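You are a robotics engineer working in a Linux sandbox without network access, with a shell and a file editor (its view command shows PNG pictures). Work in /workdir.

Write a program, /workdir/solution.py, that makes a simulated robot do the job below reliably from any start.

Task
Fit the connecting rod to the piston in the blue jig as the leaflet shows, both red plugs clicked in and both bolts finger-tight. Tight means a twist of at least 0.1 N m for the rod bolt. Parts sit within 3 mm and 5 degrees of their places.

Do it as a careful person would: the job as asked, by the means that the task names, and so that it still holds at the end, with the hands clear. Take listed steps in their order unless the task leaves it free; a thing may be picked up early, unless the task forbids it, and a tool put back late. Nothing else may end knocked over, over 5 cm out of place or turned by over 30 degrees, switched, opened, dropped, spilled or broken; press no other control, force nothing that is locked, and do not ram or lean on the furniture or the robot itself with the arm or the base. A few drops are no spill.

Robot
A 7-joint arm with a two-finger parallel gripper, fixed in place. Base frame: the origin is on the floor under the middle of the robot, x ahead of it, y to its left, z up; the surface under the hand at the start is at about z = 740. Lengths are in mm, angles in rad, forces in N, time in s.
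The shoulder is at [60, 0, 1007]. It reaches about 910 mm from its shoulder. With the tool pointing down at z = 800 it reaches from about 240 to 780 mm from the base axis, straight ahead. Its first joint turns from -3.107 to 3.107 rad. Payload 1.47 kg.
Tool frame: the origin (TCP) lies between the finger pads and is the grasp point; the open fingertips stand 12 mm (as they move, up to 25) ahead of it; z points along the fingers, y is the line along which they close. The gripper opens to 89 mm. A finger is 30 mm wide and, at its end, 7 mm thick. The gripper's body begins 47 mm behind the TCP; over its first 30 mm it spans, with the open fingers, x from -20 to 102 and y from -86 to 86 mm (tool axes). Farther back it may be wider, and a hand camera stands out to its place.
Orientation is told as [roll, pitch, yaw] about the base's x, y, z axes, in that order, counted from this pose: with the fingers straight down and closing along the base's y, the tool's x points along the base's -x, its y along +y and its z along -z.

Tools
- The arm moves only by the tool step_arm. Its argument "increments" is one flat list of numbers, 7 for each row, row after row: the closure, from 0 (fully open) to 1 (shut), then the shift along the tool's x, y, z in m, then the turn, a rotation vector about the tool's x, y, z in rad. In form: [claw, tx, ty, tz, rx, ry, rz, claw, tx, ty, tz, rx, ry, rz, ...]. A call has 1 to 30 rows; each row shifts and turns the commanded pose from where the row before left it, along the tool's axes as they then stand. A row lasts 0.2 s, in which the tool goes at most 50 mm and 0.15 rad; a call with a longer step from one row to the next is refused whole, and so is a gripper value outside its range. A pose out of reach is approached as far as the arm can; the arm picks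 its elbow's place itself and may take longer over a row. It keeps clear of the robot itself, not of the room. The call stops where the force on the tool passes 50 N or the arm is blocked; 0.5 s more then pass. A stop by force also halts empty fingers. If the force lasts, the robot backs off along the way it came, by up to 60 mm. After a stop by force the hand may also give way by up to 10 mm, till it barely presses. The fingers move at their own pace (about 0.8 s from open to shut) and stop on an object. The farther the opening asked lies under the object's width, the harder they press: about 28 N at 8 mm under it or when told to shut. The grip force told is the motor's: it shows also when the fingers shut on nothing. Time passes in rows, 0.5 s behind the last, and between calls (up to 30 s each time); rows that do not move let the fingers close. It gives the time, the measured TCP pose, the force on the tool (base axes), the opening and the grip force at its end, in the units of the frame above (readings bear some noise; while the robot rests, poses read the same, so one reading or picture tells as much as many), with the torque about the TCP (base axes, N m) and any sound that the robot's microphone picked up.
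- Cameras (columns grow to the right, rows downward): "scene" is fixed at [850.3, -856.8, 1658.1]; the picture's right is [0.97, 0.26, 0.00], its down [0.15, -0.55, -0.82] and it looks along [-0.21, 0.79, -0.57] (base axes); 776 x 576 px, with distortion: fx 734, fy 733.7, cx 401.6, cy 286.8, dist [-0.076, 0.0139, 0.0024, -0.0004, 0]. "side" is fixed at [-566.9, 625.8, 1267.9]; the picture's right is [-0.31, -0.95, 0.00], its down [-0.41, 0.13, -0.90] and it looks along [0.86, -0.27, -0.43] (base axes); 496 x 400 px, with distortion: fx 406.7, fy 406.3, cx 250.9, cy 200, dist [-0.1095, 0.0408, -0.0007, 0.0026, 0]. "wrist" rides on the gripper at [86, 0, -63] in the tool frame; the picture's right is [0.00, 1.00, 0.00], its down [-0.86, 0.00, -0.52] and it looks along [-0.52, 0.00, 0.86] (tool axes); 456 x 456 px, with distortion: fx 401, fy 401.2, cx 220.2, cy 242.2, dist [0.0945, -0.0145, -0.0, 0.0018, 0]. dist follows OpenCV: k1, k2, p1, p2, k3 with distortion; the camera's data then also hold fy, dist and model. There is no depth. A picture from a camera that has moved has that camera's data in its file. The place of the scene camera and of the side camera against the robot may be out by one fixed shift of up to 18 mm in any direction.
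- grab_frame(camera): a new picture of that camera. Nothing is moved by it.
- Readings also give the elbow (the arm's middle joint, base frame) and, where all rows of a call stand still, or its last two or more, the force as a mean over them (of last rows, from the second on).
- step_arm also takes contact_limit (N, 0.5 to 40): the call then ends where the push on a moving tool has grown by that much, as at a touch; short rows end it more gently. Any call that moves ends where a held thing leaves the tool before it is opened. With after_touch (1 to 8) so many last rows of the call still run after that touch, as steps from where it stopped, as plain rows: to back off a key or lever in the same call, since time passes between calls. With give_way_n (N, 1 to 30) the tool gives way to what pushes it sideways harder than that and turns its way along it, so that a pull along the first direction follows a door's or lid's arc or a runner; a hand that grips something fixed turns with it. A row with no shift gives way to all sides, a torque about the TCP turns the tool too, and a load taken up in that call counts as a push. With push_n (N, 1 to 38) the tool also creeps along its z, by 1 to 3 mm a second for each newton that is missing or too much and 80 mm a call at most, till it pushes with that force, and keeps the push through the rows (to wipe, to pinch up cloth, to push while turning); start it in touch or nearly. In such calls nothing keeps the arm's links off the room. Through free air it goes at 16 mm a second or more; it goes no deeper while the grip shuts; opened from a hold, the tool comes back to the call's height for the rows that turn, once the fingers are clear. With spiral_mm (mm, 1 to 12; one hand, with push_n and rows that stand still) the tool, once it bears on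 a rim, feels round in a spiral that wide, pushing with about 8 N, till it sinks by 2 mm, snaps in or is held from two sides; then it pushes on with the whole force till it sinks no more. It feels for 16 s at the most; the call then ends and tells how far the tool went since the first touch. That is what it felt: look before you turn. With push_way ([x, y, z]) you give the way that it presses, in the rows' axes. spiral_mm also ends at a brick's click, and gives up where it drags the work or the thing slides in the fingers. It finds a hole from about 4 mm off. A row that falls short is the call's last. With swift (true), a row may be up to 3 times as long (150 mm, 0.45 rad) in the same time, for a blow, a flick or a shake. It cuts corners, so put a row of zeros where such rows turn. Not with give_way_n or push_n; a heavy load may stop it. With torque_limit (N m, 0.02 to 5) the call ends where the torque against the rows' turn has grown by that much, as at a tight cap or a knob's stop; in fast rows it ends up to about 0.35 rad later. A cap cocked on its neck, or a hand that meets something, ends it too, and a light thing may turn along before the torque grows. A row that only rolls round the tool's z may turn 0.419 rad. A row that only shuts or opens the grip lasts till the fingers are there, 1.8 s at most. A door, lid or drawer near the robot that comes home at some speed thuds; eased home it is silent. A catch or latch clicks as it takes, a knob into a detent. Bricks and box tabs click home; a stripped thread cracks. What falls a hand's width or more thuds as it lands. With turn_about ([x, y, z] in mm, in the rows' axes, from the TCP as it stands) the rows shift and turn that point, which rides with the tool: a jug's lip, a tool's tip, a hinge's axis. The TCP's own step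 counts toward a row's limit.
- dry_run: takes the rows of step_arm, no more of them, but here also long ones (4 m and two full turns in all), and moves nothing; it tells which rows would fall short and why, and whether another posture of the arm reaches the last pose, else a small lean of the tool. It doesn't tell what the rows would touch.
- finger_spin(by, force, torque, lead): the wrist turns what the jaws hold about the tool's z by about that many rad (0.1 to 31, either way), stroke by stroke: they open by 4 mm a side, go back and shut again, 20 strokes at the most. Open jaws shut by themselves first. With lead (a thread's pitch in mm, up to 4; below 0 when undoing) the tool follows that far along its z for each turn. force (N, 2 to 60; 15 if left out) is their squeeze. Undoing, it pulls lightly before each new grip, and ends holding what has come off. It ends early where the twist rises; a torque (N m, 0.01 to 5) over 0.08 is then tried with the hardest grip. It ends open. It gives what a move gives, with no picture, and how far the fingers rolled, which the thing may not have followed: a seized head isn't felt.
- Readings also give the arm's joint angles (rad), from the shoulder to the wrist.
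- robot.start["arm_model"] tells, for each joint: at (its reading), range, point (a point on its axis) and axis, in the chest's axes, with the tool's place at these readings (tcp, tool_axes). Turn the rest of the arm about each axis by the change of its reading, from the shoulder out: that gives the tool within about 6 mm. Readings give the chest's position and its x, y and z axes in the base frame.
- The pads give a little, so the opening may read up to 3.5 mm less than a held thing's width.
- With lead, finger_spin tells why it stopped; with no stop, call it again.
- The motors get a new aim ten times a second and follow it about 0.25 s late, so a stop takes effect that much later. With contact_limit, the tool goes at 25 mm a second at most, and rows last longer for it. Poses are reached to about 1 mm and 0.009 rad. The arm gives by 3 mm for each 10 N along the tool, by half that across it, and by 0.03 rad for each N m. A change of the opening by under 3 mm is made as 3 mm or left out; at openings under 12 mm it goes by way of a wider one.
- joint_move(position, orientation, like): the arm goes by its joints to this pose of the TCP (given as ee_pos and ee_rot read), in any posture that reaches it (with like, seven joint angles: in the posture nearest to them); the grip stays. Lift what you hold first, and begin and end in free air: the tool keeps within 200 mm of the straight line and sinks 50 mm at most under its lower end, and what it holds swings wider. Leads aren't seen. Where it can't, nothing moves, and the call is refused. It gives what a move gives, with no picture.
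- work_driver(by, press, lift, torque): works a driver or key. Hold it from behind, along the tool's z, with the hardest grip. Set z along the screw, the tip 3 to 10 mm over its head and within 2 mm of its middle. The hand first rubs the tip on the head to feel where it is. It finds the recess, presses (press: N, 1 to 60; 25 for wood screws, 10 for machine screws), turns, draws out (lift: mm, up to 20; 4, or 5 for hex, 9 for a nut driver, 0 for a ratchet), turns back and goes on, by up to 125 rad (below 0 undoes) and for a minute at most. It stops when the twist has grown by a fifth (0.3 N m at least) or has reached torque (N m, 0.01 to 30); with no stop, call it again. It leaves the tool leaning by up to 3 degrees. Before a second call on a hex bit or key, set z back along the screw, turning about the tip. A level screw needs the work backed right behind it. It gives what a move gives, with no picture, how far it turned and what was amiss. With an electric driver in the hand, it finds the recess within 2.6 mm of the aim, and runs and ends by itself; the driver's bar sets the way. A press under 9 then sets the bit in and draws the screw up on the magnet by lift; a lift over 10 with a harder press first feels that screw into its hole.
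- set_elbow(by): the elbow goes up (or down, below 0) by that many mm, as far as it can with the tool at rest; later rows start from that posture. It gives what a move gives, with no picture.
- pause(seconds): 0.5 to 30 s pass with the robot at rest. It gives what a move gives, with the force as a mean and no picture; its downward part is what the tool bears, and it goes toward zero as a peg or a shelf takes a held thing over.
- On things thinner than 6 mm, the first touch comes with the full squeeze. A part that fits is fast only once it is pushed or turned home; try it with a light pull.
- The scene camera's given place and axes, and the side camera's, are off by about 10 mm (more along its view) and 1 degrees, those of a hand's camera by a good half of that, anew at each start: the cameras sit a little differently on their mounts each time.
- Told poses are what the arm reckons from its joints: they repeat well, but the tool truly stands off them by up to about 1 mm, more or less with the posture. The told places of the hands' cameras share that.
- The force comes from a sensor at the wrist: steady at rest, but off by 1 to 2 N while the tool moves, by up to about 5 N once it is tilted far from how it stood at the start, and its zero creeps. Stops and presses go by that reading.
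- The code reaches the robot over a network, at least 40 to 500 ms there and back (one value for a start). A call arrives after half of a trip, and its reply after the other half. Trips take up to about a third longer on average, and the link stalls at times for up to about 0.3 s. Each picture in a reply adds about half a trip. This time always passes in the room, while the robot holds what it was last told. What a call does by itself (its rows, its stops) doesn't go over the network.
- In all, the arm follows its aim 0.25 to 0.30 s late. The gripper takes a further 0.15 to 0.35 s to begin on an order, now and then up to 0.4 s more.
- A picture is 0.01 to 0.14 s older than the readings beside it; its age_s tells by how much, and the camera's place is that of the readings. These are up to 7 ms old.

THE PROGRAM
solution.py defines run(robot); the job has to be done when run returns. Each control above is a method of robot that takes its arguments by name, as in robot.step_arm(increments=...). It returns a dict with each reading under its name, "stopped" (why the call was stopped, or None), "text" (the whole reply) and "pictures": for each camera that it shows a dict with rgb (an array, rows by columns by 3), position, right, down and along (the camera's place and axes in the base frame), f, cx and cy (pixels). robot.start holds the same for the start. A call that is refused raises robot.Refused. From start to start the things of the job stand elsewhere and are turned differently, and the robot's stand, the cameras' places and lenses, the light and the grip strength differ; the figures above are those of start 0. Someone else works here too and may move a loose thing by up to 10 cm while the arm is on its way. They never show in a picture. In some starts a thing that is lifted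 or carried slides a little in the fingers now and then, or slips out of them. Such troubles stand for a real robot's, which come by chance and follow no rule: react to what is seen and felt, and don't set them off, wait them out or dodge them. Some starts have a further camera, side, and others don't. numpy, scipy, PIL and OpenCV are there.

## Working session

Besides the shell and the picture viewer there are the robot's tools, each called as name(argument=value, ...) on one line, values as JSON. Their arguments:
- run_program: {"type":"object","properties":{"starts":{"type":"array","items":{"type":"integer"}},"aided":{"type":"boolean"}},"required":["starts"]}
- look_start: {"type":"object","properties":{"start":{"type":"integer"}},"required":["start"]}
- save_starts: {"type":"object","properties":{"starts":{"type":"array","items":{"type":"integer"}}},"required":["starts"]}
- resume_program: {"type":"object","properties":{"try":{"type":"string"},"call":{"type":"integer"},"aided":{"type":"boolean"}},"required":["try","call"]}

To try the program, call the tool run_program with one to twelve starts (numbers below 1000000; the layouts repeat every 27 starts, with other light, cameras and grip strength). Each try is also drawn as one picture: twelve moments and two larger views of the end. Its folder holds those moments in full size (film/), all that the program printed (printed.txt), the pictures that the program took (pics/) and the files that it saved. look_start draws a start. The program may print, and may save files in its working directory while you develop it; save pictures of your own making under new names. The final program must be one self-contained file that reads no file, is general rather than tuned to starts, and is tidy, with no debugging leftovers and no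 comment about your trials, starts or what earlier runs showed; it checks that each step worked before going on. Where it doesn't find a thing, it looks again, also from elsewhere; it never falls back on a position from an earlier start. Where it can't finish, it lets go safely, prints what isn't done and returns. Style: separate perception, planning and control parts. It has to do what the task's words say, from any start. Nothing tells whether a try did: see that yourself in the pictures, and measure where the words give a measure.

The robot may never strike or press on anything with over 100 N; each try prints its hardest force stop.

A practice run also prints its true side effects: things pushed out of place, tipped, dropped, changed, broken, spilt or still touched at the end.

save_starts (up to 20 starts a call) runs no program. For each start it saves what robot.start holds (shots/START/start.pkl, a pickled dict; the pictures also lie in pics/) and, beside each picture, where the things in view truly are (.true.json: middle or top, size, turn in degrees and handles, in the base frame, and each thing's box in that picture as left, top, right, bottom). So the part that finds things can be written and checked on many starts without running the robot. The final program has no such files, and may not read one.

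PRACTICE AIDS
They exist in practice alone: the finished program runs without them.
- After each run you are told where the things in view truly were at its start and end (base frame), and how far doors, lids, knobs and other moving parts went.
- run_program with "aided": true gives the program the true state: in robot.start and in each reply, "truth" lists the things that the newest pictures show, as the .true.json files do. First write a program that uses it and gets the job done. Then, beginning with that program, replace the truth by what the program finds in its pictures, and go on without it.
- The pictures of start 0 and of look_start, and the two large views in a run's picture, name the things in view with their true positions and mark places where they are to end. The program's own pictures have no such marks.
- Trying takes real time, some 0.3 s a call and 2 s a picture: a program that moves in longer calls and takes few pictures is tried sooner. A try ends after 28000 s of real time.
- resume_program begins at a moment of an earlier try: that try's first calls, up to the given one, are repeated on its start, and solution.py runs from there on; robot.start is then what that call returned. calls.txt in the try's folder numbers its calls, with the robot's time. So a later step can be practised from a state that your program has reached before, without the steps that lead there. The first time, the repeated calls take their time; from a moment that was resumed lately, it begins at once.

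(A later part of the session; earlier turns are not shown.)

run_program(starts=[163,166,158,190,193], aided=true)

```text
start 163: the program ran to its end; ended at 1636 s after 742 calls; force stops 0; side effects: none; picture: runs/077_start163/film.png
truly, at the start (base frame, mm): connecting rod middle [687.0, -236.0, 831.0], turned -75.0 degrees; rod bearing cap middle [507.0, -143.0, 757.0], turned -137.0 degrees; bare piston middle [636.0, -90.0, 790.0], turned -90.0 degrees; gudgeon pin middle [584.0, 182.0, 761.0], turned -88.0 degrees; bearing shell middle [753.0, -464.0, 753.0], turned 173.0 degrees; bearing shell middle [678.0, -453.0, 753.0], turned -98.0 degrees; yellow transit core middle [603.0, -483.0, 768.0], turned 36.0 degrees; dowel sleeve middle [515.0, -11.0, 748.0], turned -128.0 degrees; dowel sleeve middle [516.0, 146.0, 756.0], turned -11.0 degrees; red pin plug middle [600.0, 108.0, 767.0], turned 79.0 degrees; red pin plug middle [520.0, -362.0, 767.0], turned 84.0 degrees; rod bolt middle [700.0, 167.0, 755.0], turned 76.0 degrees; rod bolt middle [671.0, 121.0, 755.0], turned 138.0 degrees; rod leaflet middle [624.0, 454.0, 873.0], turned -95.0 degrees
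truly, at the end (base frame, mm): connecting rod middle [636.0, -90.0, 859.0], turned 89.0 degrees; rod bearing cap middle [637.0, -90.0, 953.0], turned -91.0 degrees; bare piston middle [636.0, -91.0, 790.0], turned -91.0 degrees; gudgeon pin middle [636.0, -91.0, 801.0], turned 89.0 degrees; bearing shell middle [638.0, -90.0, 923.0], turned 89.0 degrees; bearing shell middle [635.0, -89.0, 949.0], turned -91.0 degrees; yellow transit core middle [637.0, -90.0, 935.0], turned 89.0 degrees; dowel sleeve middle [673.0, -91.0, 937.0], turned -74.0 degrees; dowel sleeve middle [600.0, -90.0, 937.0], turned -41.0 degrees; red pin plug middle [637.0, -54.0, 801.0], turned 179.0 degrees; red pin plug middle [635.0, -127.0, 801.0], turned -1.0 degrees; rod bolt middle [673.0, -90.0, 947.0], turned -83.0 degrees; rod bolt middle [600.0, -90.0, 947.0], turned -68.0 degrees
front sleeve: the jaws did not close on the sleeve as they should
All parts are fitted.

start 166: the program ran to its end; ended at 1840 s after 912 calls; force stops 0; side effects: none; picture: runs/077_start166/film.png
truly, at the start (base frame, mm): connecting rod middle [461.0, -188.0, 831.0], turned -99.0 degrees; rod bearing cap middle [390.0, -494.0, 757.0], turned -19.0 degrees; bare piston middle [486.0, -40.0, 790.0], turned -90.0 degrees; gudgeon pin middle [463.0, 96.0, 761.0], turned 112.0 degrees; bearing shell middle [348.0, -166.0, 753.0], turned -69.0 degrees; bearing shell middle [453.0, -405.0, 753.0], turned -68.0 degrees; yellow transit core middle [552.0, -481.0, 768.0], turned 63.0 degrees; dowel sleeve middle [549.0, 57.0, 748.0], turned -148.0 degrees; dowel sleeve middle [528.0, 104.0, 756.0], turned 123.0 degrees; red pin plug middle [447.0, 174.0, 767.0], turned 79.0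 degrees; red pin plug middle [411.0, -304.0, 767.0], turned 81.0 degrees; rod bolt middle [609.0, 244.0, 747.0], turned 50.0 degrees; rod bolt middle [358.0, 25.0, 747.0], turned -61.0 degrees; wide parts board middle [467.0, 175.0, 759.0], turned -94.0 degrees
truly, at the end (base frame, mm): connecting rod middle [486.0, -40.0, 859.0], turned -90.0 degrees; rod bearing cap middle [485.0, -40.0, 953.0], turned 90.0 degrees; bare piston middle [486.0, -40.0, 790.0], turned -90.0 degrees; gudgeon pin middle [486.0, -41.0, 801.0], turned 90.0 degrees; bearing shell middle [485.0, -41.0, 923.0], turned 90.0 degrees; bearing shell middle [486.0, -39.0, 949.0], turned 90.0 degrees; yellow transit core middle [486.0, -40.0, 935.0], turned 90.0 degrees; red pin plug middle [486.0, -3.0, 801.0], turned -180.0 degrees; red pin plug middle [486.0, -77.0, 801.0], turned 0.0 degrees; rod bolt middle [522.0, -40.0, 947.0], turned 126.0 degrees; rod bolt middle [449.0, -40.0, 947.0], turned -111.0 degrees; orange rod stand middle [471.0, -189.0, 816.0], turned -99.0 degrees; wide parts board middle [467.0, 175.0, 759.0], turned -94.0 degrees
rear sleeve: the sleeve is no longer there
rear bolt: it is not in its place
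rear bolt: the bolt cannot be brought to its place as it is held
All parts are fitted.

start 158: the program ran to its end; ended at 1362 s after 677 calls; force stops 0; side effects: none; picture: runs/077_start158/film.png
truly, at the start (base frame, mm): connecting rod middle [296.0, -497.0, 831.0], turned -122.0 degrees; rod bearing cap middle [149.0, -731.0, 757.0], turned 37.0 degrees; bare piston middle [421.0, -407.0, 790.0], turned -135.0 degrees; gudgeon pin middle [442.0, -240.0, 761.0], turned -77.0 degrees; bearing shell middle [113.0, -764.0, 753.0], turned -128.0 degrees; bearing shell middle [195.0, -704.0, 753.0], turned -135.0 degrees; yellow transit core middle [408.0, -584.0, 768.0], turned -132.0 degrees; dowel sleeve middle [558.0, -195.0, 756.0], turned -92.0 degrees; dowel sleeve middle [622.0, -314.0, 756.0], turned -115.0 degrees; red pin plug middle [543.0, -274.0, 767.0], turned 41.0 degrees; red pin plug middle [156.0, -556.0, 767.0], turned 39.0 degrees; rod bolt middle [528.0, -393.0, 747.0], turned -165.0 degrees; rod bolt middle [539.0, -347.0, 755.0], turned 109.0 degrees; orange rod stand middle [305.0, -502.0, 816.0], turned -122.0 degrees; narrow parts board middle [218.0, -620.0, 753.0], turned -134.0 degrees; wide parts board middle [560.0, -285.0, 759.0], turned -132.0 degrees
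truly, at the end (base frame, mm): connecting rod middle [421.0, -407.0, 859.0], turned -136.0 degrees; rod bearing cap middle [421.0, -407.0, 953.0], turned 45.0 degrees; bare piston middle [421.0, -407.0, 790.0], turned -135.0 degrees; gudgeon pin middle [421.0, -408.0, 801.0], turned -135.0 degrees; bearing shell middle [422.0, -410.0, 948.0], turned -135.0 degrees; yellow transit core middle [420.0, -408.0, 935.0], turned -136.0 degrees; dowel sleeve middle [395.0, -381.0, 937.0], turned -165.0 degrees; dowel sleeve middle [446.0, -433.0, 937.0], turned 116.0 degrees; red pin plug middle [447.0, -381.0, 801.0], turned 135.0 degrees; red pin plug middle [395.0, -434.0, 801.0], turned -45.0 degrees; rod bolt middle [396.0, -381.0, 947.0], turned -96.0 degrees; rod bolt middle [447.0, -433.0, 947.0], turned -172.0 degrees; orange rod stand middle [305.0, -502.0, 816.0], turned -122.0 degrees; wide parts board middle [560.0, -285.0, 759.0], turned -132.0 degrees
All parts are fitted.

start 190: the program ran to its end; ended at 1320 s after 693 calls; force stops 0; side effects: none; picture: runs/077_start190/film.png
truly, at the start (base frame, mm): connecting rod middle [687.0, -236.0, 831.0], turned -75.0 degrees; rod bearing cap middle [507.0, -143.0, 757.0], turned -137.0 degrees; bare piston middle [636.0, -90.0, 790.0], turned -90.0 degrees; gudgeon pin middle [584.0, 182.0, 761.0], turned -88.0 degrees; bearing shell middle [753.0, -464.0, 753.0], turned 173.0 degrees; bearing shell middle [678.0, -453.0, 753.0], turned -98.0 degrees; yellow transit core middle [604.0, -482.0, 768.0], turned 36.0 degrees; dowel sleeve middle [515.0, -11.0, 748.0], turned -128.0 degrees; dowel sleeve middle [516.0, 146.0, 756.0], turned -11.0 degrees; red pin plug middle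 [600.0, 108.0, 767.0], turned 79.0 degrees; red pin plug middle [520.0, -362.0, 767.0], turned 84.0 degrees; rod bolt middle [700.0, 167.0, 755.0], turned 76.0 degrees; rod bolt middle [671.0, 121.0, 755.0], turned 138.0 degrees; narrow parts board middle [610.0, -363.0, 753.0], turned -89.0 degrees
truly, at the end (base frame, mm): connecting rod middle [636.0, -90.0, 859.0], turned 89.0 degrees; rod bearing cap middle [636.0, -90.0, 953.0], turned -91.0 degrees; bare piston middle [636.0, -90.0, 790.0], turned -89.0 degrees; gudgeon pin middle [636.0, -90.0, 801.0], turned 90.0 degrees; bearing shell middle [636.0, -90.0, 923.0], turned 90.0 degrees; bearing shell middle [635.0, -89.0, 949.0], turned -90.0 degrees; yellow transit core middle [636.0, -90.0, 935.0], turned 90.0 degrees; red pin plug middle [636.0, -53.0, 801.0], turned -179.0 degrees; red pin plug middle [637.0, -127.0, 801.0], turned 1.0 degrees; rod bolt middle [672.0, -90.0, 947.0], turned -118.0 degrees; rod bolt middle [599.0, -89.0, 947.0], turned 151.0 degrees
All parts are fitted.

start 193: the program ran to its end; ended at 1242 s after 650 calls; force stops 0; side effects: none; picture: runs/077_start193/film.png
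truly, at the start (base frame, mm): connecting rod middle [461.0, -188.0, 831.0], turned -99.0 degrees; rod bearing cap middle [390.0, -494.0, 757.0], turned -19.0 degrees; bare piston middle [486.0, -40.0, 790.0], turned -90.0 degrees; gudgeon pin middle [463.0, 96.0, 761.0], turned 112.0 degrees; bearing shell middle [348.0, -166.0, 753.0], turned -69.0 degrees; bearing shell middle [453.0, -405.0, 753.0], turned -68.0 degrees; yellow transit core middle [552.0, -481.0, 768.0], turned 63.0 degrees; dowel sleeve middle [549.0, 57.0, 748.0], turned -148.0 degrees; dowel sleeve middle [528.0, 104.0, 756.0], turned 123.0 degrees; red pin plug middle [447.0, 174.0, 767.0], turned 79.0 degrees; red pin plug middle [411.0, -304.0, 767.0], turned 81.0 degrees; rod bolt middle [609.0, 244.0, 747.0], turned 50.0 degrees; rod bolt middle [358.0, 25.0, 747.0], turned -61.0 degrees; wide parts board middle [467.0, 175.0, 759.0], turned -94.0 degrees
truly, at the end (base frame, mm): connecting rod middle [486.0, -39.0, 859.0], turned -90.0 degrees; rod bearing cap middle [486.0, -40.0, 953.0], turned 90.0 degrees; bare piston middle [486.0, -40.0, 790.0], turned -90.0 degrees; gudgeon pin middle [486.0, -39.0, 801.0], turned 90.0 degrees; bearing shell middle [486.0, -37.0, 923.0], turned 91.0 degrees; bearing shell middle [485.0, -39.0, 949.0], turned -89.0 degrees; yellow transit core middle [486.0, -38.0, 935.0], turned 91.0 degrees; dowel sleeve middle [523.0, -39.0, 937.0], turned 32.0 degrees; red pin plug middle [486.0, -3.0, 801.0], turned 180.0 degrees; red pin plug middle [486.0, -77.0, 801.0], turned 0.0 degrees; rod bolt middle [522.0, -39.0, 947.0], turned -134.0 degrees; rod bolt middle [449.0, -40.0, 947.0], turned -112.0 degrees; orange rod stand middle [471.0,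 -189.0, 816.0], turned -99.0 degrees; wide parts board middle [467.0, 175.0, 759.0], turned -94.0 degrees
All parts are fitted.
```

```bash
cd /workdir; for r in 163 158 166 190 193; do echo "--- $r"; awk '/^== lower shell/{p=1} p' runs/077_start$r/log.txt | grep -E "TILT (upper|lower|rod)|^== |FINAL|spiral|PECK|screw|CLAMP|ROLL|carried.*gap [1-9]|!!!" | sed 's/the force on the tool.*w//; s/{.yaw.: [-0-9.]*}//' | cut -c1-140; done
```

```text
--- 163
== lower shell 0.0 [c354 p78] clock 766 real 764 cpu 141
  carried [  0.    5.8 207.7] tilt 0 lean 0 cam 90 gap 11 op 31.7 [c399 p86]
  TILT upper 0 [ -0.2  -0.5 209.4]  slide g [c402 p87]
  TILT lower 3 [ -0.3   0.5 183.4]  rest set_jaws [c404 p87]
  ROLL 3.3 shift 0.1 true [-0.  0.  1.] tilt 3 0s [c412 p89]
  TILT lower 0 [ -0.3  -0.5 183.4]  slide g [c418 p90]
  ROLL -0.2 shift 0.1 true [-0. -1.  1.] tilt 0 0s [c426 p92]
== core 0.0 [c426 p92] clock 932 real 883 cpu 153
  TILT lower 1 [  0.7  -0.5 183.4]  slide g [c448 p97]
  CLAMP core [c473 p102]
== upper shell 0.0 [c473 p102] clock 1022 real 936 cpu 155
  carried [  0.  -16.1 248.5] tilt 15 lean 0 cam 90 gap 12.5 op 31.7 [c496 p106]
  TILT upper 179 [ -0.2  -0.5 209.4]  rest set_jaws [c501 p107]
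== cap 0.0 [c509 p109] clock 1093 real 981 cpu 157
  TILT lower 4 [  0.7   0.5 183.4]  feel_in g [c533 p114]
  TILT upper 176 [ -0.2  -1.5 209.4]  feel_in g [c533 p114]
  spiral 5 3 moved [ 0.5 -1.7 -9.2] [  1.    0.2 249.4] F[-1.  -0.5  2.2] op 24.0 it sank and bears again, or is held from two  [c533 p114]
== rear bolt 0.0 [c552 p119] clock 1183 real 1060 cpu 160
  carried [ 17.5  31.8 252.3] tilt 75 lean -0 cam -15 gap 8 op 21.6 [c597 p127]
  carried [ 19.2  30.7 249.5] tilt 84 lean -1 cam -7 gap 8 op 21.6 [c600 p128]
  TILT lower 5 [ -0.3   1.5 183.4]  roll_to screw [c628 p132]
  TILT upper 175 [ -0.2  -1.5 209.4]  roll_to screw [c628 p132]
  screw True None [  1.7  35.6 252. ] F[-1.  -0.2  0.3] op 22.4  [c640 p132]
== front bolt 0.0 [c648 p134] clock 1419 real 1279 cpu 179
  carried [ 17.8 -41.3 253. ] tilt 75 lean -0 cam -15 gap 8 op 21.6 [c692 p142]
  PECK True [-1.9  0.5  0. ] [ 14.9 -40.3 276.4] F[-1.  -0.3  0.3] op 12.8  [c698 p143]
  screw True None [ -0.4 -37.1 252.4] F[-0.5 -0.3  0.3] op 21.9  [c734 p146]
FINAL pin [1 0 1]/3; lower shell [0 1 1]/5; core [ 0  0 -1]/6; upper shell [-1 -2  0]/175;
--- 158
== lower shell 0.0 [c295 p62] clock 596 real 632 cpu 117
  carried [  0.    8.5 215.6] tilt 30 lean -0 cam 90 gap 11 op 31.7 [c317 p66]
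  TILT upper 0 [ -0.8  -0.8 208.5]  slide g [c320 p67]
  TILT lower 8 [ -0.1   1.3 182.5]  rest set_jaws [c322 p67]
  ROLL 7.6 shift 0.2 true [-0.  1. -0.] tilt 8 0s [c335 p69]
  TILT lower 0 [ -0.8  -0.8 182.5]  slide g [c343 p70]
  ROLL -0.5 shift 0.5 true [-1. -1. -0.] tilt 0 0s [c350 p72]
== core 0.0 [c350 p72] clock 691 real 699 cpu 120
  TILT lower 12 [ -0.1  -2.9 182.5]  slide g [c402 p81]
  CLAMP core [c426 p86]
== upper shell 0.0 [c426 p86] clock 852 real 814 cpu 138
  carried [  0.  -11.9 250.3] tilt 0 lean -0 cam 90 gap 12.5 op 31.7 [c446 p90]
  carried [ -0.4 -11.5 250.8] tilt 2 lean 0 cam 90 gap 14 op 31.7 [c449 p91]
  TILT lower 10 [ -0.1  -2.9 182.5]  rest set_jaws [c454 p92]
  TILT upper 170 [ -0.8   2.1 207.5]  rest set_jaws [c454 p92]
== cap 0.0 [c461 p94] clock 915 real 857 cpu 140
  carried [  0.   -9.5 249.4] tilt 10 lean -0 cam 90 gap 1.5 op 32.0 [c483 p98]
  spiral 5 3 moved [ 0.3 -2.7 -9. ] [  0.2 -11.6 247.4] F[-0.5 -1.2  2.6] op 24.0 it sank and bears again, or is held from two  [c488 p99]
== rear bolt 0.0 [c507 p104] clock 1002 real 952 cpu 142
  carried [ 18.   36.5 252.9] tilt 75 lean 0 cam 0 gap 8 op 21.6 [c555 p112]
  screw True None [  0.1  36.6 253.8] F[-0.1 -0.4  0.9] op 21.9  [c594 p116]
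== front bolt 0.0 [c602 p118] clock 1201 real 1143 cpu 149
  carried [ 19.2 -31.3 247.5] tilt 90 lean 0 cam -165 gap 8 op 21.6 [c626 p122]
  carried [ 18.2 -30.6 246.3] tilt 90 lean 0 cam -158 gap 8 op 21.6 [c629 p123]
  TILT lower 11 [  1.3  -2.9 182.5]  slide g [c634 p124]
  TILT upper 169 [  0.6   2.1 207.5]  slide g [c634 p124]
  screw True None [ -1.3 -36.6 253.6] F[ 0.1 -0.3  0.8] op 21.9  [c668 p127]
FINAL pin [0 0 0]/0; lower shell [ 1 -3  0]/11; core [ 1 -1 -2]/22; upper shell [ 1  2 -2]/169;
--- 166
== lower shell 0.0 [c354 p75] clock 686 real 674 cpu 129
  carried [  0.    6.4 208.9] tilt 0 lean -0 cam 90 gap 14 op 31.7 [c378 p79]
  TILT upper 0 [ -0.3  -0.3 210.6]  slide g [c381 p80]
  TILT lower 3 [  0.7  -0.3 182.6]  rest set_jaws [c383 p80]
  ROLL -3.7 shift 1.1 true [ 1. -0. -0.] tilt 3 0s [c390 p82]
  TILT lower 0 [  0.7   0.7 182.6]  slide g [c397 p83]
  ROLL -2.3 shift 0.9 true [ 1.  1. -0.] tilt 0 0s [c404 p85]
  ROLL 0.4 shift 0.9 true [ 1.  1. -0.] tilt 0 0s [c416 p88]
== core 0.0 [c416 p88] clock 801 real 769 cpu 137
  CLAMP core [c463 p98]
== upper shell 0.0 [c463 p98] clock 878 real 821 cpu 139
  carried [  0.    0.4 251.1] tilt 0 lean -0 cam 90 gap 14 op 31.7 [c483 p102]
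  TILT upper 180 [  0.7   1.7 208.6]  rest set_jaws [c488 p103]
== cap 0.0 [c495 p105] clock 933 real 858 cpu 141
  spiral 5 3 moved [ 1.6 -0.6 -9.1] [  1.3  -0.4 249.8] F[1.  0.1 2.8] op 24.0 it sank and bears again, or is held from two  [c520 p110]
  TILT lower 1 [  0.7   0.7 182.6]  rest set_jaws [c549 p116]
  TILT upper 179 [  0.7  -0.3 208.6]  rest set_jaws [c549 p116]
  CLAMP core [c550 p116]
== rear bolt 0.0 [c550 p116] clock 1032 real 960 cpu 143
  carried [ 16.9  32.  252.9] tilt 75 lean 0 cam -15 gap 8 op 21.6 [c624 p131]
  carried [ 16.6  31.9 251.5] tilt 75 lean -0 cam -15 gap 8 op 21.6 [c627 p132]
  TILT lower 4 [ -0.3   0.7 183.6]  rest set_jaws [c632 p133]
  TILT upper 176 [ -4.3   1.7 208.6]  rest set_jaws [c632 p133]
  !!! it is not in its place [c722 p155]
== rear bolt 0.5 [c722 p155] clock 1454 real 1335 cpu 313
  carried [ 19.4  36.5 247. ] tilt 90 lean 0 cam 180 gap 8 op 21.6 [c753 p162]
  TILT lower 1 [ -0.3   0.7 182.6]  slide g [c756 p163]
  TILT upper 179 [ -3.3   0.7 208.6]  slide g [c756 p163]
  TILT lower 2 [ -0.3   0.7 182.6]  slide g [c758 p163]
  TILT upper 178 [ -3.3   0.7 208.6]  slide g [c758 p163]
  TILT lower 1 [ -0.3   0.7 182.6]  slide g [c760 p163]
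  TILT upper 179 [ -2.3   0.7 208.6]  slide g [c760 p163]
  TILT lower 0 [  0.7   0.7 182.6]  slide g [c761 p163]
  TILT upper 180 [ -1.3   0.7 208.6]  slide g [c761 p163]
  TILT lower 1 [  0.7   0.7 182.6]  slide g [c762 p163]
  TILT upper 179 [ -1.3   0.7 208.6]  slide g [c762 p163]
  PECK True [ 2.2  0.  -0. ] [ 22.1  37.2 279.2] F[ 0.9 -1.1  0.4] op 13.2  [c762 p163]
  spiral 5 3 moved [  5.9   1.5 -27. ] [ 28.1  37.9 251.7] F[ 1.  -1.3  3.5] op 12.8 it sank and bears again, or is held from two  [c764 p16
  carried [ 18.2  36.8 245.3] tilt 90 lean -0 cam 160 gap 8 op 21.6 [c768 p164]
  !!! the bolt cannot be brought to its place as it is held [c770 p165]
== rear bolt 1.0 [c779 p165] clock 1558 real 1436 cpu 320
  TILT lower 2 [  0.7  -0.3 182.6]  stroke g [c820 p171]
  TILT upper 178 [ -1.3   0.7 208.6]  stroke g [c820 p171]
  screw True None [  0.2  36.5 252.4] F[ 0.6 -0.6  0.2] op 22.1  [c829 p171]
== front bolt 0.0 [c837 p173] clock 1674 real 1552 cpu 323
  carried [ 20.6 -31.  247. ] tilt 90 lean 0 cam -165 gap 8 op 21.6 [c862 p177]
  carried [ 21.9 -30.  245.5] tilt 95 lean 0 cam -161 gap 8 op 21.6 [c865 p178]
  screw True None [ -1.  -36.3 254. ] F[ 0.6 -0.5 -0. ] op 22.1  [c904 p182]
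FINAL pin [1 1 0]/8; lower shell [1 0 0]/2; core [ 0  1 -2]/15; upper shell [-1  1 -1]/178;
--- 190
== lower shell 0.0 [c312 p64] clock 585 real 644 cpu 125
  carried [ -0.    6.3 207.3] tilt 0 lean 0 cam 90 gap 11 op 31.7 [c361 p72]
  TILT upper 0 [ -0.4   1.6 209.1]  slide g [c364 p73]
  TILT lower 1 [  1.6   1.7 183.1]  rest set_jaws [c366 p73]
  ROLL 1.5 shift 1.3 true [2. 2. 0.] tilt 1 0s [c373 p75]
  TILT lower 0 [  1.6   1.7 183.1]  slide g [c379 p76]
  ROLL -0.5 shift 1.2 true [2. 1. 0.] tilt 0 0s [c386 p78]
== core 0.0 [c386 p78] clock 727 real 749 cpu 132
  PECK True [ 1.4 -0.   0. ] [ -0.3   0.4 227.8] F[ 0.1 -1.   0.5] op 32.0  [c417 p83]
== upper shell 0.0 [c432 p87] clock 798 real 803 cpu 135
  carried [ -0.  -16.3 248.6] tilt 15 lean 0 cam 90 gap 12.5 op 31.7 [c451 p91]
  TILT upper 180 [  0.6   0.6 209.1]  rest set_jaws [c456 p92]
== cap 0.0 [c463 p94] clock 846 real 836 cpu 136
  carried [ -0.    0.5 251. ] tilt 0 lean 0 cam 90 gap 1.5 op 32.0 [c484 p98]
== rear bolt 0.0 [c505 p103] clock 925 real 897 cpu 139
  carried [ 16.7  32.  253.1] tilt 75 lean 0 cam -15 gap 8 op 21.6 [c581 p115]
  TILT lower 1 [  0.6   1.7 183.1]  rest set_jaws [c587 p116]
  TILT upper 179 [  0.6   1.6 209.1]  rest set_jaws [c587 p116]
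  screw True None [  0.7  36.9 252.3] F[ 0.3 -1.   1.1] op 21.8  [c621 p119]
== front bolt 0.0 [c629 p121] clock 1196 real 1133 cpu 173
  carried [-14.3 -50.8 248.8] tilt 30 lean -0 cam -135 gap 8 op 21.6 [c651 p125]
  TILT lower 2 [  0.6   2.7 183.1]  rest set_jaws [c656 p126]
  TILT upper 178 [  0.6   1.6 209.1]  rest set_jaws [c656 p126]
  TILT lower 3 [  0.6   1.7 183.1]  rest stroke [c684 p129]
  TILT upper 177 [ -0.4   0.6 209.1]  rest stroke [c684 p129]
  screw True None [ -0.1 -36.3 251.6] F[ 0.3 -1.3  1.5] op 21.8  [c685 p129]
FINAL pin [1 2 0]/0; lower shell [1 2 0]/3; core [ 1  2 -1]/9; upper shell [0 1 0]/177;
--- 193
== lower shell 0.0 [c299 p62] clock 582 real 596 cpu 106
  carried [  0.    5.8 206.9] tilt 0 lean -0 cam 90 gap 11 op 31.7 [c321 p66]
  TILT upper 0 [ -0.   -0.9 207.8]  slide g [c324 p67]
  TILT lower 4 [ -1.   -0.9 182.8]  rest set_jaws [c326 p67]
  ROLL -6.2 shift -1.3 true [-1. -1. -0.] tilt 4 0s [c333 p69]
  TILT lower 0 [ -2.    0.1 182.8]  slide g [c339 p70]
  ROLL 0.5 shift -1.1 true [-2.  0. -0.] tilt 0 0s [c346 p72]
== core 0.0 [c346 p72] clock 664 real 667 cpu 109
  TILT lower 1 [ -1.    0.1 182.8]  rest set_jaws [c400 p85]
== upper shell 0.0 [c413 p89] clock 774 real 747 cpu 122
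  carried [  0.   -0.3 250.1] tilt 0 lean -0 cam 90 gap 12.5 op 31.7 [c431 p93]
  TILT upper 179 [  1.   -0.9 208.8]  rest set_jaws [c436 p94]
== cap 0.0 [c443 p96] clock 819 real 783 cpu 124
  carried [  0.    0.3 250.8] tilt 0 lean -0 cam 90 gap 1.5 op 32.0 [c462 p100]
  spiral 5 3 moved [-1.5 -0.4 -8.9] [ -1.7   0.8 249.6] F[0.8 0.1 2.1] op 23.9 it sank and bears again, or is held from two  [c467 p101]
== rear bolt 0.0 [c486 p106] clock 888 real 860 cpu 126
  carried [ 17.3  31.9 252.7] tilt 75 lean -0 cam -15 gap 8 op 21.6 [c533 p114]
  screw True None [ -0.6  36.5 252. ] F[ 0.1  0.8 -0.6] op 22.1  [c572 p118]
== front bolt 0.0 [c580 p120] clock 1098 real 1037 cpu 146
  carried [ 20.6 -31.  247.5] tilt 90 lean -0 cam 15 gap 8 op 21.6 [c601 p124]
  carried [ 22.1 -30.7 245.7] tilt 94 lean 0 cam -164 gap 8 op 21.6 [c604 p125]
  TILT lower 2 [ -2.    0.1 182.8]  stroke g [c627 p129]
  TILT upper 178 [ -0.    0.1 208.8]  stroke g [c627 p129]
  screw True None [ -0.8 -36.5 253. ] F[ 0.3  0.5 -0.5] op 22.1  [c642 p129]
FINAL pin [-1  0  0]/4; lower shell [-3  0  0]/2; core [-2  0 -1]/122; upper shell [-1 -1 -1]/178;
```

```bash
cd /workdir && awk '/^== core/{p=1} /^== upper/{p=0} p' runs/077_start158/log.txt | sed 's/the force on the tool.*as w//' | cut -c1-170; echo; awk '/^== core/{p=1} /^== upper/{p=0} p' runs/077_start163/log.txt | sed 's/the force on the tool.*as w//' | cut -c1-170; echo; awk '/^== cap/{p=1} /^== front bolt/{p=0} p' runs/077_start166/log.txt | sed 's/the force on the tool.*as w//' | grep -v "^ *stroke" | cut -c1-190; for r in 163 158 193; do awk '/^== cap/{p=1} /^== rear bolt/{p=0} p' runs/077_start$r/log.txt | sed 's/the force on the tool.*as w//' | grep -E "carried|pads|jig seen|touch|spiral|check|true_up"| cut -c1-150; done
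```

```text
== core 0.0 [c350 p72] clock 691 real 699 cpu 120
  confirm True core [134.8 115.3  27.7] lying 0.51 by 0.6 mm 0.2 deg [c358 p74]
  plan None 0s
  ROUGH ('[132.8 112.9  42. ] tilt 16 lean 0 cam -131', 'w 64.0 op 68', 'STAGE [420.  -81.9  28. ]') 14s
  true_up 1.0 0.005 -> 0.7 0.009
  picked op 61.3 refit 0.5 mm 0.2 deg [c371 p76]
  carried [421.  -84.5  42.5] tilt 16 lean 0 cam -71 gap 0 op 68.0 [c375 p76]
  touch 4 [421.4 -84.2  42.9] F[-0.8 -1.1  0.7] op 61.3  to go 5.4 [c377 p76]
  advanced short 0.4 [421.4 -84.2  42.9] F[-0.8 -1.1  0.7] op 61.3  [c377 p76]
  left [425.2 -97.1  86.2] F[-0.6 -1.   0. ] op 67.5  [c379 p76]
  confirm True core [425.4 -86.3  27.9] lying 0.48 by 6.9 mm 3.5 deg [c386 p78]
  plan ('[425.4 -86.2  52.5] tilt 0 lean -0 cam 150', 'w 32.0 op 45', '') 0s
  picked op 32.1 refit 0.6 mm 0.0 deg [c395 p80]
  carried [  0.   -0.5 220.9] tilt 0 lean 0 cam 90 gap 0 op 40.0 [c398 p80]
  pads 0.36 [-0.3 -0.2] -0.0 deg true [ 0. -0. -1.] tilt 11 p81
  jig seen [0.2 0.3 0.5]
  TILT lower 12 [ -0.1  -2.9 182.5] {'yaw': -135.0} slide g [c402 p81]
  TILT core 11 [  0.6   0.6 194.5] {'yaw': -135.0} slide g [c402 p81]
  touch 4 [  1.6   0.1 220.1] F[-0.1 -1.   0.9] op 32.1  to go 2.0 [c402 p81]
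  advanced short -1.1 [  1.6   0.1 220.1] F[-0.1 -1.   0.9] op 32.1  [c402 p81]
  TILT core 12 [  0.6  -0.8 194.5] {'yaw': -135.0} rest set_jaws [c403 p81]
  left [  1.5   0.6 265.7] F[-0.2 -0.5  0.3] op 40.0  [c404 p81]
  check 0.55 [ 1.8  0.3 -1.2] r[ 0.  -0.1 -0. ] true [-1. -1. -0.] tilt 12 [c411 p83]
  check 0.48 [ 0.9  0.3 -0.3] r[-0.  -0.1  0.2] true [-0. -1. -1.] tilt 12 [c417 p85]
  jig seen [0.1 0.4 0.7]
  advanced short -0.7 [  0.4   0.1 230.6] F[-0.2 -0.5  0.7] op 44.0  [c423 p86]
  TILT core 13 [ -0.1  -0.1 194.5] {'yaw': -135.0} rest set_jaws [c424 p86]
  TILT core 14 [ -0.1  -0.1 194.5] {'yaw': -135.0} rest set_jaws [c425 p86]
  CLAMP core [c426 p86]

== core 0.0 [c426 p92] clock 932 real 883 cpu 153
  confirm True core [392.1 -31.7  27.3] lying 0.49 by 0.8 mm 0.0 deg [c432 p94]
  plan ('[387.  -35.5  51. ] tilt 15 lean -0 cam 36', 'w 32.0 op 45', '') 0s
  picked op 32.0 refit 0.2 mm 0.0 deg [c441 p96]
  carried [ -0.   -0.2 220.6] tilt 0 lean 0 cam 90 gap 0 op 40.0 [c444 p96]
  pads 0.37 [-0.5 -0.5] 0.0 deg true [ 1. -1. -0.] tilt 15 p97
  jig seen [0.4 0.1 1.1]
  TILT lower 1 [  0.7  -0.5 183.4] {'yaw': 89.0} slide g [c448 p97]
  TILT core 15 [  1.8  -0.5 195.4] {'yaw': 90.0} slide g [c448 p97]
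  advanced short -1.2 [  0.9   0.6 220. ] F[-1. -2.  3.] op 32.0  [c448 p97]
  TILT core 14 [  1.8  -0.5 195.4] {'yaw': 89.0} rest set_jaws [c449 p97]
  left [  1.5   0.7 264. ] F[-0.7 -0.4  0. ] op 40.0  [c450 p97]
  check 0.56 [ 1.9  0.  -0.4] r[-0.   0.1 -0.6] true [-0. -1. -0.] tilt 14 [c457 p99]
  check 0.53 [ 1.8 -0.  -0.5] r[-0.   0.1 -0.6] true [-0. -0. -0.] tilt 14 [c464 p101]
  jig seen [0.5 0.1 0.7]
  advanced short -0.7 [ -0.1  -0.1 230.6] F[-0.6 -0.8  0.4] op 44.0  [c470 p102]
  CLAMP core [c473 p102]

== cap 0.0 [c495 p105] clock 933 real 858 cpu 141
  confirm True cap [454.3 -95.9   0.1] lying 0.70 by 0.5 mm 0.1 deg [c502 p107]
  plan ('[454.3 -96.   53.5] tilt 0 lean -0 cam -19', 'w 24.0 op 37', '') 0s
  picked op 24.0 refit 0.5 mm 0.1 deg [c512 p109]
  carried [  0.   -0.3 249.9] tilt 0 lean -0 cam 90 gap 0 op 32.0 [c514 p109]
  pads 0.66 [-0.9 -0.7] 0.2 deg true [-0.  0. -1.] tilt 0 p110
  jig seen [0.2 0.2 0.2]
  true_up 1.0 0.006 -> 1.2 0.007
  touch 4 [ -0.3   0.2 258.9] F[ 0.6  0.  -1.4] op 24.0  to go 12.4 [c519 p110]
  advanced short 9.4 [ -0.3   0.2 258.9] F[ 0.6  0.  -1.4] op 24.0  [c519 p110]
  TILT core 13 [ -0.3   0.7 194.6] {'yaw': 90.0} feel_in g [c520 p110]
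  spiral 5 3 moved [ 1.6 -0.6 -9.1] [  1.3  -0.4 249.8] F[1.  0.1 2.8] op 24.0 it sank and bears again, or is held from two  [c520 p110]
  pads 0.70 [-0.2 -0.1] -0.1 deg true [-0.  1. -1.] tilt 1 p111
  left [  1.8  -0.5 294.3] F[ 0.6 -0.1  0.3] op 31.9  [c524 p111]
  check 0.71 [ 1.1 -0.8  0.1] r[-0.  -0.1  0.2] true [-0.  1. -1.] tilt 0 [c531 p113]
  check 0.68 [ 0.9 -0.2 -0.9] r[-0.   0.1 -0.1] true [-1.  1. -1.] tilt 13 [c539 p115]
  jig seen [0.1 0.4 1.9]
  true_up 1.2 0.004 -> 1.0 0.004
  advanced short -1.9 [ -0.2   0.7 230.7] F[0.6 0.1 0.4] op 43.6  [c547 p116]
  TILT lower 1 [  0.7   0.7 182.6] {'yaw': 91.0} rest set_jaws [c549 p116]
  TILT upper 179 [  0.7  -0.3 208.6] {'yaw': 91.0} rest set_jaws [c549 p116]
  CLAMP core [c550 p116]
== rear bolt 0.0 [c550 p116] clock 1032 real 960 cpu 143
  confirm True bolt [-271.1  126.7    8.3] lying 0.64 by 0.7 mm 0.1 deg [c559 p118]
  plan None 0s
  ROUGH ('[-282.8  124.4   28.1] tilt 16 lean -0 cam -82', 'w 52.0 op 56', 'STAGE [410.9 -58.6   8.2]') 13s
  picked op 49.6 refit 0.6 mm 0.0 deg [c572 p120]
  carried [415.2 -71.8  26.6] tilt 3 lean -3 cam 37 gap 0 op 56.0 [c575 p120]
  touch 4 [415.9 -71.5  27.2] F[ 0.8 -0.2  0.8] op 49.6  to go 5.7 [c577 p120]
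  advanced short 0.6 [415.9 -71.5  27.2] F[ 0.8 -0.2  0.8] op 49.6  [c577 p120]
  left [418.1 -72.9  72.7] F[ 0.9  0.  -0.2] op 56.4  [c579 p120]
  confirm False bolt [411.7 -58.2   8.8] z[-0.73  0.68  0.13] 1.00 by 0.0 mm 0.0 deg [c586 p122]
  search bolt [420.8 -66.7   7.2]
    review 5 new: bolt [407.2 -64.9   8.1] lying 0.70 doubts [[270.0, -73.0]] lacking [] 4s [c605 p127]
  confirm True bolt [407.5 -65.    8.2] lying 0.69 by 0.2 mm 0.2 deg [c611 p129]
  plan ('[389.7 -51.8  28.8] tilt 8 lean -0 cam -37', 'w 13.6 op 27', '') 0s
  picked op 12.8 refit 0.4 mm 0.1 deg [c621 p131]
  carried [ 16.9  32.  252.9] tilt 75 lean 0 cam -15 gap 8 op 21.6 [c624 p131]
  pads 0.60 [-1.3 -0.7] 0.2 deg true [-1.  0. -1.] tilt 2 p132
  carried [ 16.6  31.9 251.5] tilt 75 lean -0 cam -15 gap 8 op 21.6 [c627 p132]
  jig seen [ 0.3 -0.2  0.2]
  advanced short 0.0 [ 16.5  31.4 251.7] F[ 1.5 -0.5  0.9] op 12.8  [c631 p133]
  TILT lower 4 [ -0.3   0.7 183.6] {'yaw': 90.0} rest set_jaws [c632 p133]
  TILT upper 176 [ -4.3   1.7 208.6] {'yaw': 90.0} rest set_jaws [c632 p133]
  TILT core 15 [ -2.3   0.7 195.6] {'yaw': 90.0} rest set_jaws [c632 p133]
  left [ 58.8  21.2 262.7] F[ 0.4 -0.4  0.7] op 22.1  [c633 p133]
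  check 0.26 [1.  1.1 6.8] r[ -4.6 -13.8  -0.6] true [-10.   1.  -3.] tilt 20 [c641 p135]
  check 0.17 [1.5 1.3 7. ] r[ -4.1 -14.2  -0.5] true [-11.   1.  -3.] tilt 20 [c647 p137]
  search bolt [  0.   36.5 207.5]
      confirm True bolt [ -66.1 -140.4    8.1] lying 0.68 by 0.3 mm 0.1 deg [c672 p143]
    review 6 new:  doubts [[-198.0, -40.0], [174.0, 53.0], [192.0, 50.0], [-219.0, -34.0], [57.0, 86.0], [-132.0, 98.0], [-51.0, -127.0], [-57.0, 77.0], [132.0, 65.0], [-129.0, -127.0], [150
    review 3 new:  doubts [[-213.0, -37.0], [-78.0, -43.0], [-90.0, -28.0], [-75.0, -22.0], [-105.0, -22.0], [-90.0, -10.0], [-75.0, -4.0], [-198.0, -43.0], [-102.0, -40.0], [-168.0, -169.0]
    review 3 new:  doubts [[96.0, -49.0], [60.0, 74.0], [54.0, 89.0], [33.0, 89.0], [207.0, 158.0], [111.0, 158.0], [192.0, 53.0], [174.0, 56.0], [225.0, 158.0], [162.0, 158.0], [180.0, 158.
    review 3 new:  doubts [[75.0, 38.0], [69.0, 53.0], [198.0, -28.0], [93.0, 38.0], [102.0, -31.0], [201.0, 2.0], [198.0, 50.0], [207.0, -13.0], [192.0, -43.0], [207.0, 29.0], [180.0, 53.0]
    review 3 new:  doubts [[-210.0, -40.0], [-192.0, -40.0], [-216.0, -25.0]] lacking ['bolt'] 5s [c722 p155]
  !!! it is not in its place [c722 p155]
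== rear bolt 0.5 [c722 p155] clock 1454 real 1335 cpu 313
  check 0.18 [ 3.6 -0.3 -3.5] r[ 1.6  3.9 -0.1] true [-9.  1.  8.] tilt 20 [c731 p158]
  check 0.14 [ 0.8 -1.9 -1.1] r[-7.3 14.3  0.9] true [-4.  5. -9.] tilt 20 [c731 p158]
  check 0.14 [1.9 1.8 9.8] r[-1.5 -1.6 -0. ] true [ -9.  -0. -34.] tilt 20 [c731 p158]
  check 0.15 [1.  1.9 9. ] r[-1.1  2.6  0. ] true [ -7.  -0. -47.] tilt 20 [c731 p158]
  confirm True bolt [ -65.9 -140.3    8.3] lying 0.70 by 0.2 mm 0.0 deg [c739 p160]
  plan ('[ -66.8 -157.2   30.1] tilt 7 lean -0 cam 87', 'w 13.6 op 27', '') 2s
  picked op 14.4 refit 0.5 mm 0.1 deg [c749 p162]
  carried [ 19.4  36.5 247. ] tilt 90 lean 0 cam 180 gap 8 op 21.6 [c753 p162]
  pads 0.57 [-0.3 -0.3] 0.1 deg true [-2.  0. -1.] tilt 0 p163
  jig seen [-0.1 -0.1 -0.3]
  TILT lower 1 [ -0.3   0.7 182.6] {'yaw': 90.0} slide g [c756 p163]
  TILT upper 179 [ -3.3   0.7 208.6] {'yaw': 89.0} slide g [c756 p163]
  touch 4 [ 20.   36.  282.2] F[ 0.4 -1.1  0.3] op 13.2  to go 21.8 [c756 p163]
  advanced short 35.8 [ 20.   36.  282.2] F[ 0.4 -1.1  0.3] op 13.2  [c756 p163]
  TILT lower 2 [ -0.3   0.7 182.6] {'yaw': 90.0} slide g [c758 p163]
  TILT upper 178 [ -3.3   0.7 208.6] {'yaw': 90.0} slide g [c758 p163]
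  touch 4 [ 18.1  37.1 280.8] F[ 1.1 -1.1  1.2] op 13.2  to go 3.7 [c759 p163]
  TILT lower 1 [ -0.3   0.7 182.6] {'yaw': 91.0} slide g [c760 p163]
  TILT upper 179 [ -2.3   0.7 208.6] {'yaw': 91.0} slide g [c760 p163]
  TILT core 14 [ -1.3   0.7 194.6] {'yaw': 91.0} slide g [c760 p163]
  TILT lower 0 [  0.7   0.7 182.6] {'yaw': 90.0} slide g [c761 p163]
  TILT upper 180 [ -1.3   0.7 208.6] {'yaw': 90.0} slide g [c761 p163]
  TILT lower 1 [  0.7   0.7 182.6] {'yaw': 90.0} slide g [c762 p163]
  TILT upper 179 [ -1.3   0.7 208.6] {'yaw': 90.0} slide g [c762 p163]
  touch 4 [ 22.1  37.2 279.2] F[ 0.9 -1.1  0.4] op 13.2  to go 2.2 [c762 p163]
  PECK True [ 2.2  0.  -0. ] [ 22.1  37.2 279.2] F[ 0.9 -1.1  0.4] op 13.2  [c762 p163]
  touch 4 [ 22.2  36.4 278.7] F[ 0.7 -1.   0.4] op 13.2  to go 18.3 [c763 p163]
  advanced short 32.3 [ 22.2  36.4 278.7] F[ 0.7 -1.   0.4] op 13.2  [c763 p163]
  spiral 5 3 moved [  5.9   1.5 -27. ] [ 28.1  37.9 251.7] F[ 1.  -1.3  3.5] op 12.8 it sank and bears again, or is held from two  [c764 p163]
  pads 0.37 [-1.5 -1. ] -0.1 deg true [ 4.  0. -2.] tilt 11 p164
  carried [ 18.2  36.8 245.3] tilt 90 lean -0 cam 160 gap 8 op 21.6 [c768 p164]
  pads 0.54 [ 1.  -5.6] 11.8 deg true [-2.  1.  0.] tilt 11 p165
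  !!! the bolt cannot be brought to its place as it is held [c770 p165]
recover [ 18.5  36.5 285. ] F[ 0.6 -1.1  0.2] op 12.8  [c770 p165]
touch 4 [ -66.7 -157.    26.5] F[ 0.6 -0.5  0.3] op 12.8  to go 1.4 [c777 p165]
advanced short -3.6 [ -66.7 -157.    26.5] F[ 0.6 -0.5  0.3] op 12.8  [c777 p165]
left [ -66.4 -151.3   71.5] F[ 0.4 -0.5  0.1] op 26.8  [c779 p165]
== rear bolt 1.0 [c779 p165] clock 1558 real 1436 cpu 320
  check 0.67 [-1.7  0.1  0.3] r[ 0.1 -1.2  0. ] true [-1.  1. -0.] tilt 1 [c792 p168]
  check 0.14 [-0.4 -0.3 -1.3] r[-0.4 -1.3 -0. ] true [ -2.   2. -13.] tilt 1 [c792 p168]
  check 0.11 [ 1.2  0.1 12.6] r[ 1.2 -0.2  0. ] true [ -4.   1. -41.] tilt 1 [c792 p168]
  check 0.12 [ 2.   0.1 -2.1] r[ 2.1 -0.3  0. ] true [ -4.   1. -40.] tilt 1 [c792 p168]
  check 0.66 [-1.6  0.4  0.3] r[ 0.4 -1.2  0. ] true [-1.  1. -0.] tilt 1 [c800 p170]
  jig seen [ 0.2 -0.   0.1]
  advanced short 0.1 [  0.1  36.9 252.9] F[ 0.5 -0.5  0.3] op 22.1  [c806 p171]
  touch 5 [ -0.5  36.8 255.3] F[-0.1 -0.7  0.1] op 12.8  to go 9.6 [c808 p171]
  TILT lower 2 [  0.7  -0.3 182.6] {'yaw': 90.0} stroke g [c820 p171]
  TILT upper 178 [ -1.3   0.7 208.6] {'yaw': 90.0} stroke g [c820 p171]
  screw True None [  0.2  36.5 252.4] F[ 0.6 -0.6  0.2] op 22.1  [c829 p171]
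  check 0.67 [ 0.5 -0.3  0.5] r[ 0.2  0.2 -0. ] true [-1.  0. -1.] tilt 0 [c837 p173]
  carried [ -0.    0.2 249.9] tilt 0 lean 0 cam 90 gap 0 op 32.0 [c528 p113]
  pads 0.66 [-0.2 -0.2] -0.3 deg true [ 0. -1.  1.] tilt 1 p114
  jig seen [0.6 0.6 1.2]
  touch 4 [  0.5   1.9 258.6] F[-0.5 -0.4 -1.3] op 24.0  to go 10.8 [c532 p114]
  spiral 5 3 moved [ 0.5 -1.7 -9.2] [  1.    0.2 249.4] F[-1.  -0.5  2.2] op 24.0 it sank and bears again, or is held from two  [c533 p114]
  pads 0.72 [-0.2 -0.2] -0.1 deg true [-1. -0.  0.] tilt 0 p115
  check 0.64 [1.4 0.2 0.2] r[ 0.  -0.1 -0.6] true [-1. -1.  0.] tilt 0 [c544 p117]
  check 0.63 [ 0.5 -0.3 -0.4] r[-0.   0.1 -1.8] true [ 0. -0. -0.] tilt 9 [c552 p119]
  carried [  0.   -9.5 249.4] tilt 10 lean -0 cam 90 gap 1.5 op 32.0 [c483 p98]
  pads 0.67 [ 0.  -0.1] -0.2 deg true [-1. -0. -1.] tilt 0 p99
  jig seen [-0.1  0.2  0.8]
  touch 4 [ -0.   -8.9 256.4] F[-0.6 -0.8 -1.3] op 24.0  to go 10.8 [c487 p99]
  spiral 5 3 moved [ 0.3 -2.7 -9. ] [  0.2 -11.6 247.4] F[-0.5 -1.2  2.6] op 24.0 it sank and bears again, or is held from two  [c488 p99]
  pads 0.62 [-0.3 -0.5] -0.4 deg true [-1. -0.  0.] tilt 1 p100
  check 0.67 [ 0.6 -1.  -0.2] r[-0.  -0.1  0. ] true [-1. -0. -0.] tilt 0 [c499 p102]
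  check 0.63 [ 0.1 -0.7 -0.8] r[ 0.  -0.9 -1.2] true [-1. -0. -1.] tilt 21 [c507 p104]
  carried [  0.    0.3 250.8] tilt 0 lean -0 cam 90 gap 1.5 op 32.0 [c462 p100]
  pads 0.62 [-0.2 -0.1] 0.1 deg true [-0. -1. -1.] tilt 0 p101
  jig seen [0.  0.6 0.9]
  touch 4 [ -0.2   1.2 258.5] F[ 0.3  0.9 -2.2] op 23.9  to go 11.4 [c466 p101]
  spiral 5 3 moved [-1.5 -0.4 -8.9] [ -1.7   0.8 249.6] F[0.8 0.1 2.1] op 23.9 it sank and bears again, or is held from two  [c467 p101]
  pads 0.65 [-0.2 -0.1] -0.2 deg true [-0.  1. -0.] tilt 1 p102
  check 0.65 [-0.4  0.6 -0. ] r[ 0.1 -0.2  0.7] true [-1.  0. -0.] tilt 0 [c478 p104]
  check 0.67 [-0.1  0.4 -0.9] r[0.  0.1 0.3] true [-1. -0. -0.] tilt 123 [c486 p106]
```

```bash
cd /workdir && export OMP_NUM_THREADS=1 OPENBLAS_NUM_THREADS=1 && ls runs/077_start158 runs/077_start166 | grep -v state; python pics.py 077_start158 80 81 82 83 84 85 87 88; grep -n "def make_sleeve" -A10 src/c_models.py; grep -n "def half_bearing" -A12 src/c_models.py
```

```text
runs/077_start158:
calls.txt
film
film.png
log.txt
pics
printed.txt
shots.pkl
solution.py

runs/077_start166:
calls.txt
film
film.png
log.txt
pics
printed.txt
shots.pkl
solution.py
180:def make_sleeve():
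181-    mesh = Mesh([tube(4.25, 6, -8, 8, 24, 0.6)], spacing=1.5)
182-    grips = [Grip(12, Y, -Z, (0, 0, 4), on_axis(-7, 7), 5, span(0, 90, 15), span(-18, 18, 3), span(1.5, 10.5, 1.5))]
183-    return Kind("sleeve", mesh, "grey", [np.eye(4), Z_TO_X], grips, True, True)
184-
185-
186-def make_shell():
187-    mesh = Mesh([prism(arc(26.4, 0, np.pi, 16) + arc(24.4, np.pi, 0, 16), -11.85, 11.85)])
188-    bow = np.array([(0, *p) for p in arc(25.4, 0, np.pi, 80)])
189-    grips = [Grip(23.7, X, -Z, (0, 0, 25.4), bow, 14, span(-45, 45, 15), span(-12, 12, 6), span(3, 13, 2), reserve=8),
190-             Grip(23.7, X, -Z, (0, 0, 25.4), bow, 14, span(135, 225, 15), span(-24, 24, 6), span(-5, 5, 1), reserve=8),
39:def half_bearing(boss, inner=26.7, outer=33.9):
40-    """The arch that is both the cap and, upside down, the rod's big end."""
41-    rise = math.asin(boss / outer)
42-    return prism([(inner, 0), (45.5, 0), (45.5, boss), *arc(outer, rise, np.pi - rise, 10),
43-                  (-45.5, boss), (-45.5, 0), *arc(inner, np.pi, 0, 16)[:-1]], -12, 12)
44-
45-
46-def piston():
47-    flat = math.acos(PISTON_FLAT / 42.6)
48-    side = arc(42.6, flat - np.pi / 2, np.pi / 2 - flat, 12)
49-    waist = prism(side + [(-y, -z) for y, z in side], 42, 80).at(spin(Y, -np.pi / 2))
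50-    solids = [lathe([(0, 11.5), (42.6, 11.5), (42.6, 42), (0, 42)], 32), tube(39.3, 42.6, 80, 88.2, 32)]
51-    holes = [hole_mark((0, 0, PISTON_FLAT), 13.8, pose((0, 0, PIN_HEIGHT)) @ spin(Y, turned))
```

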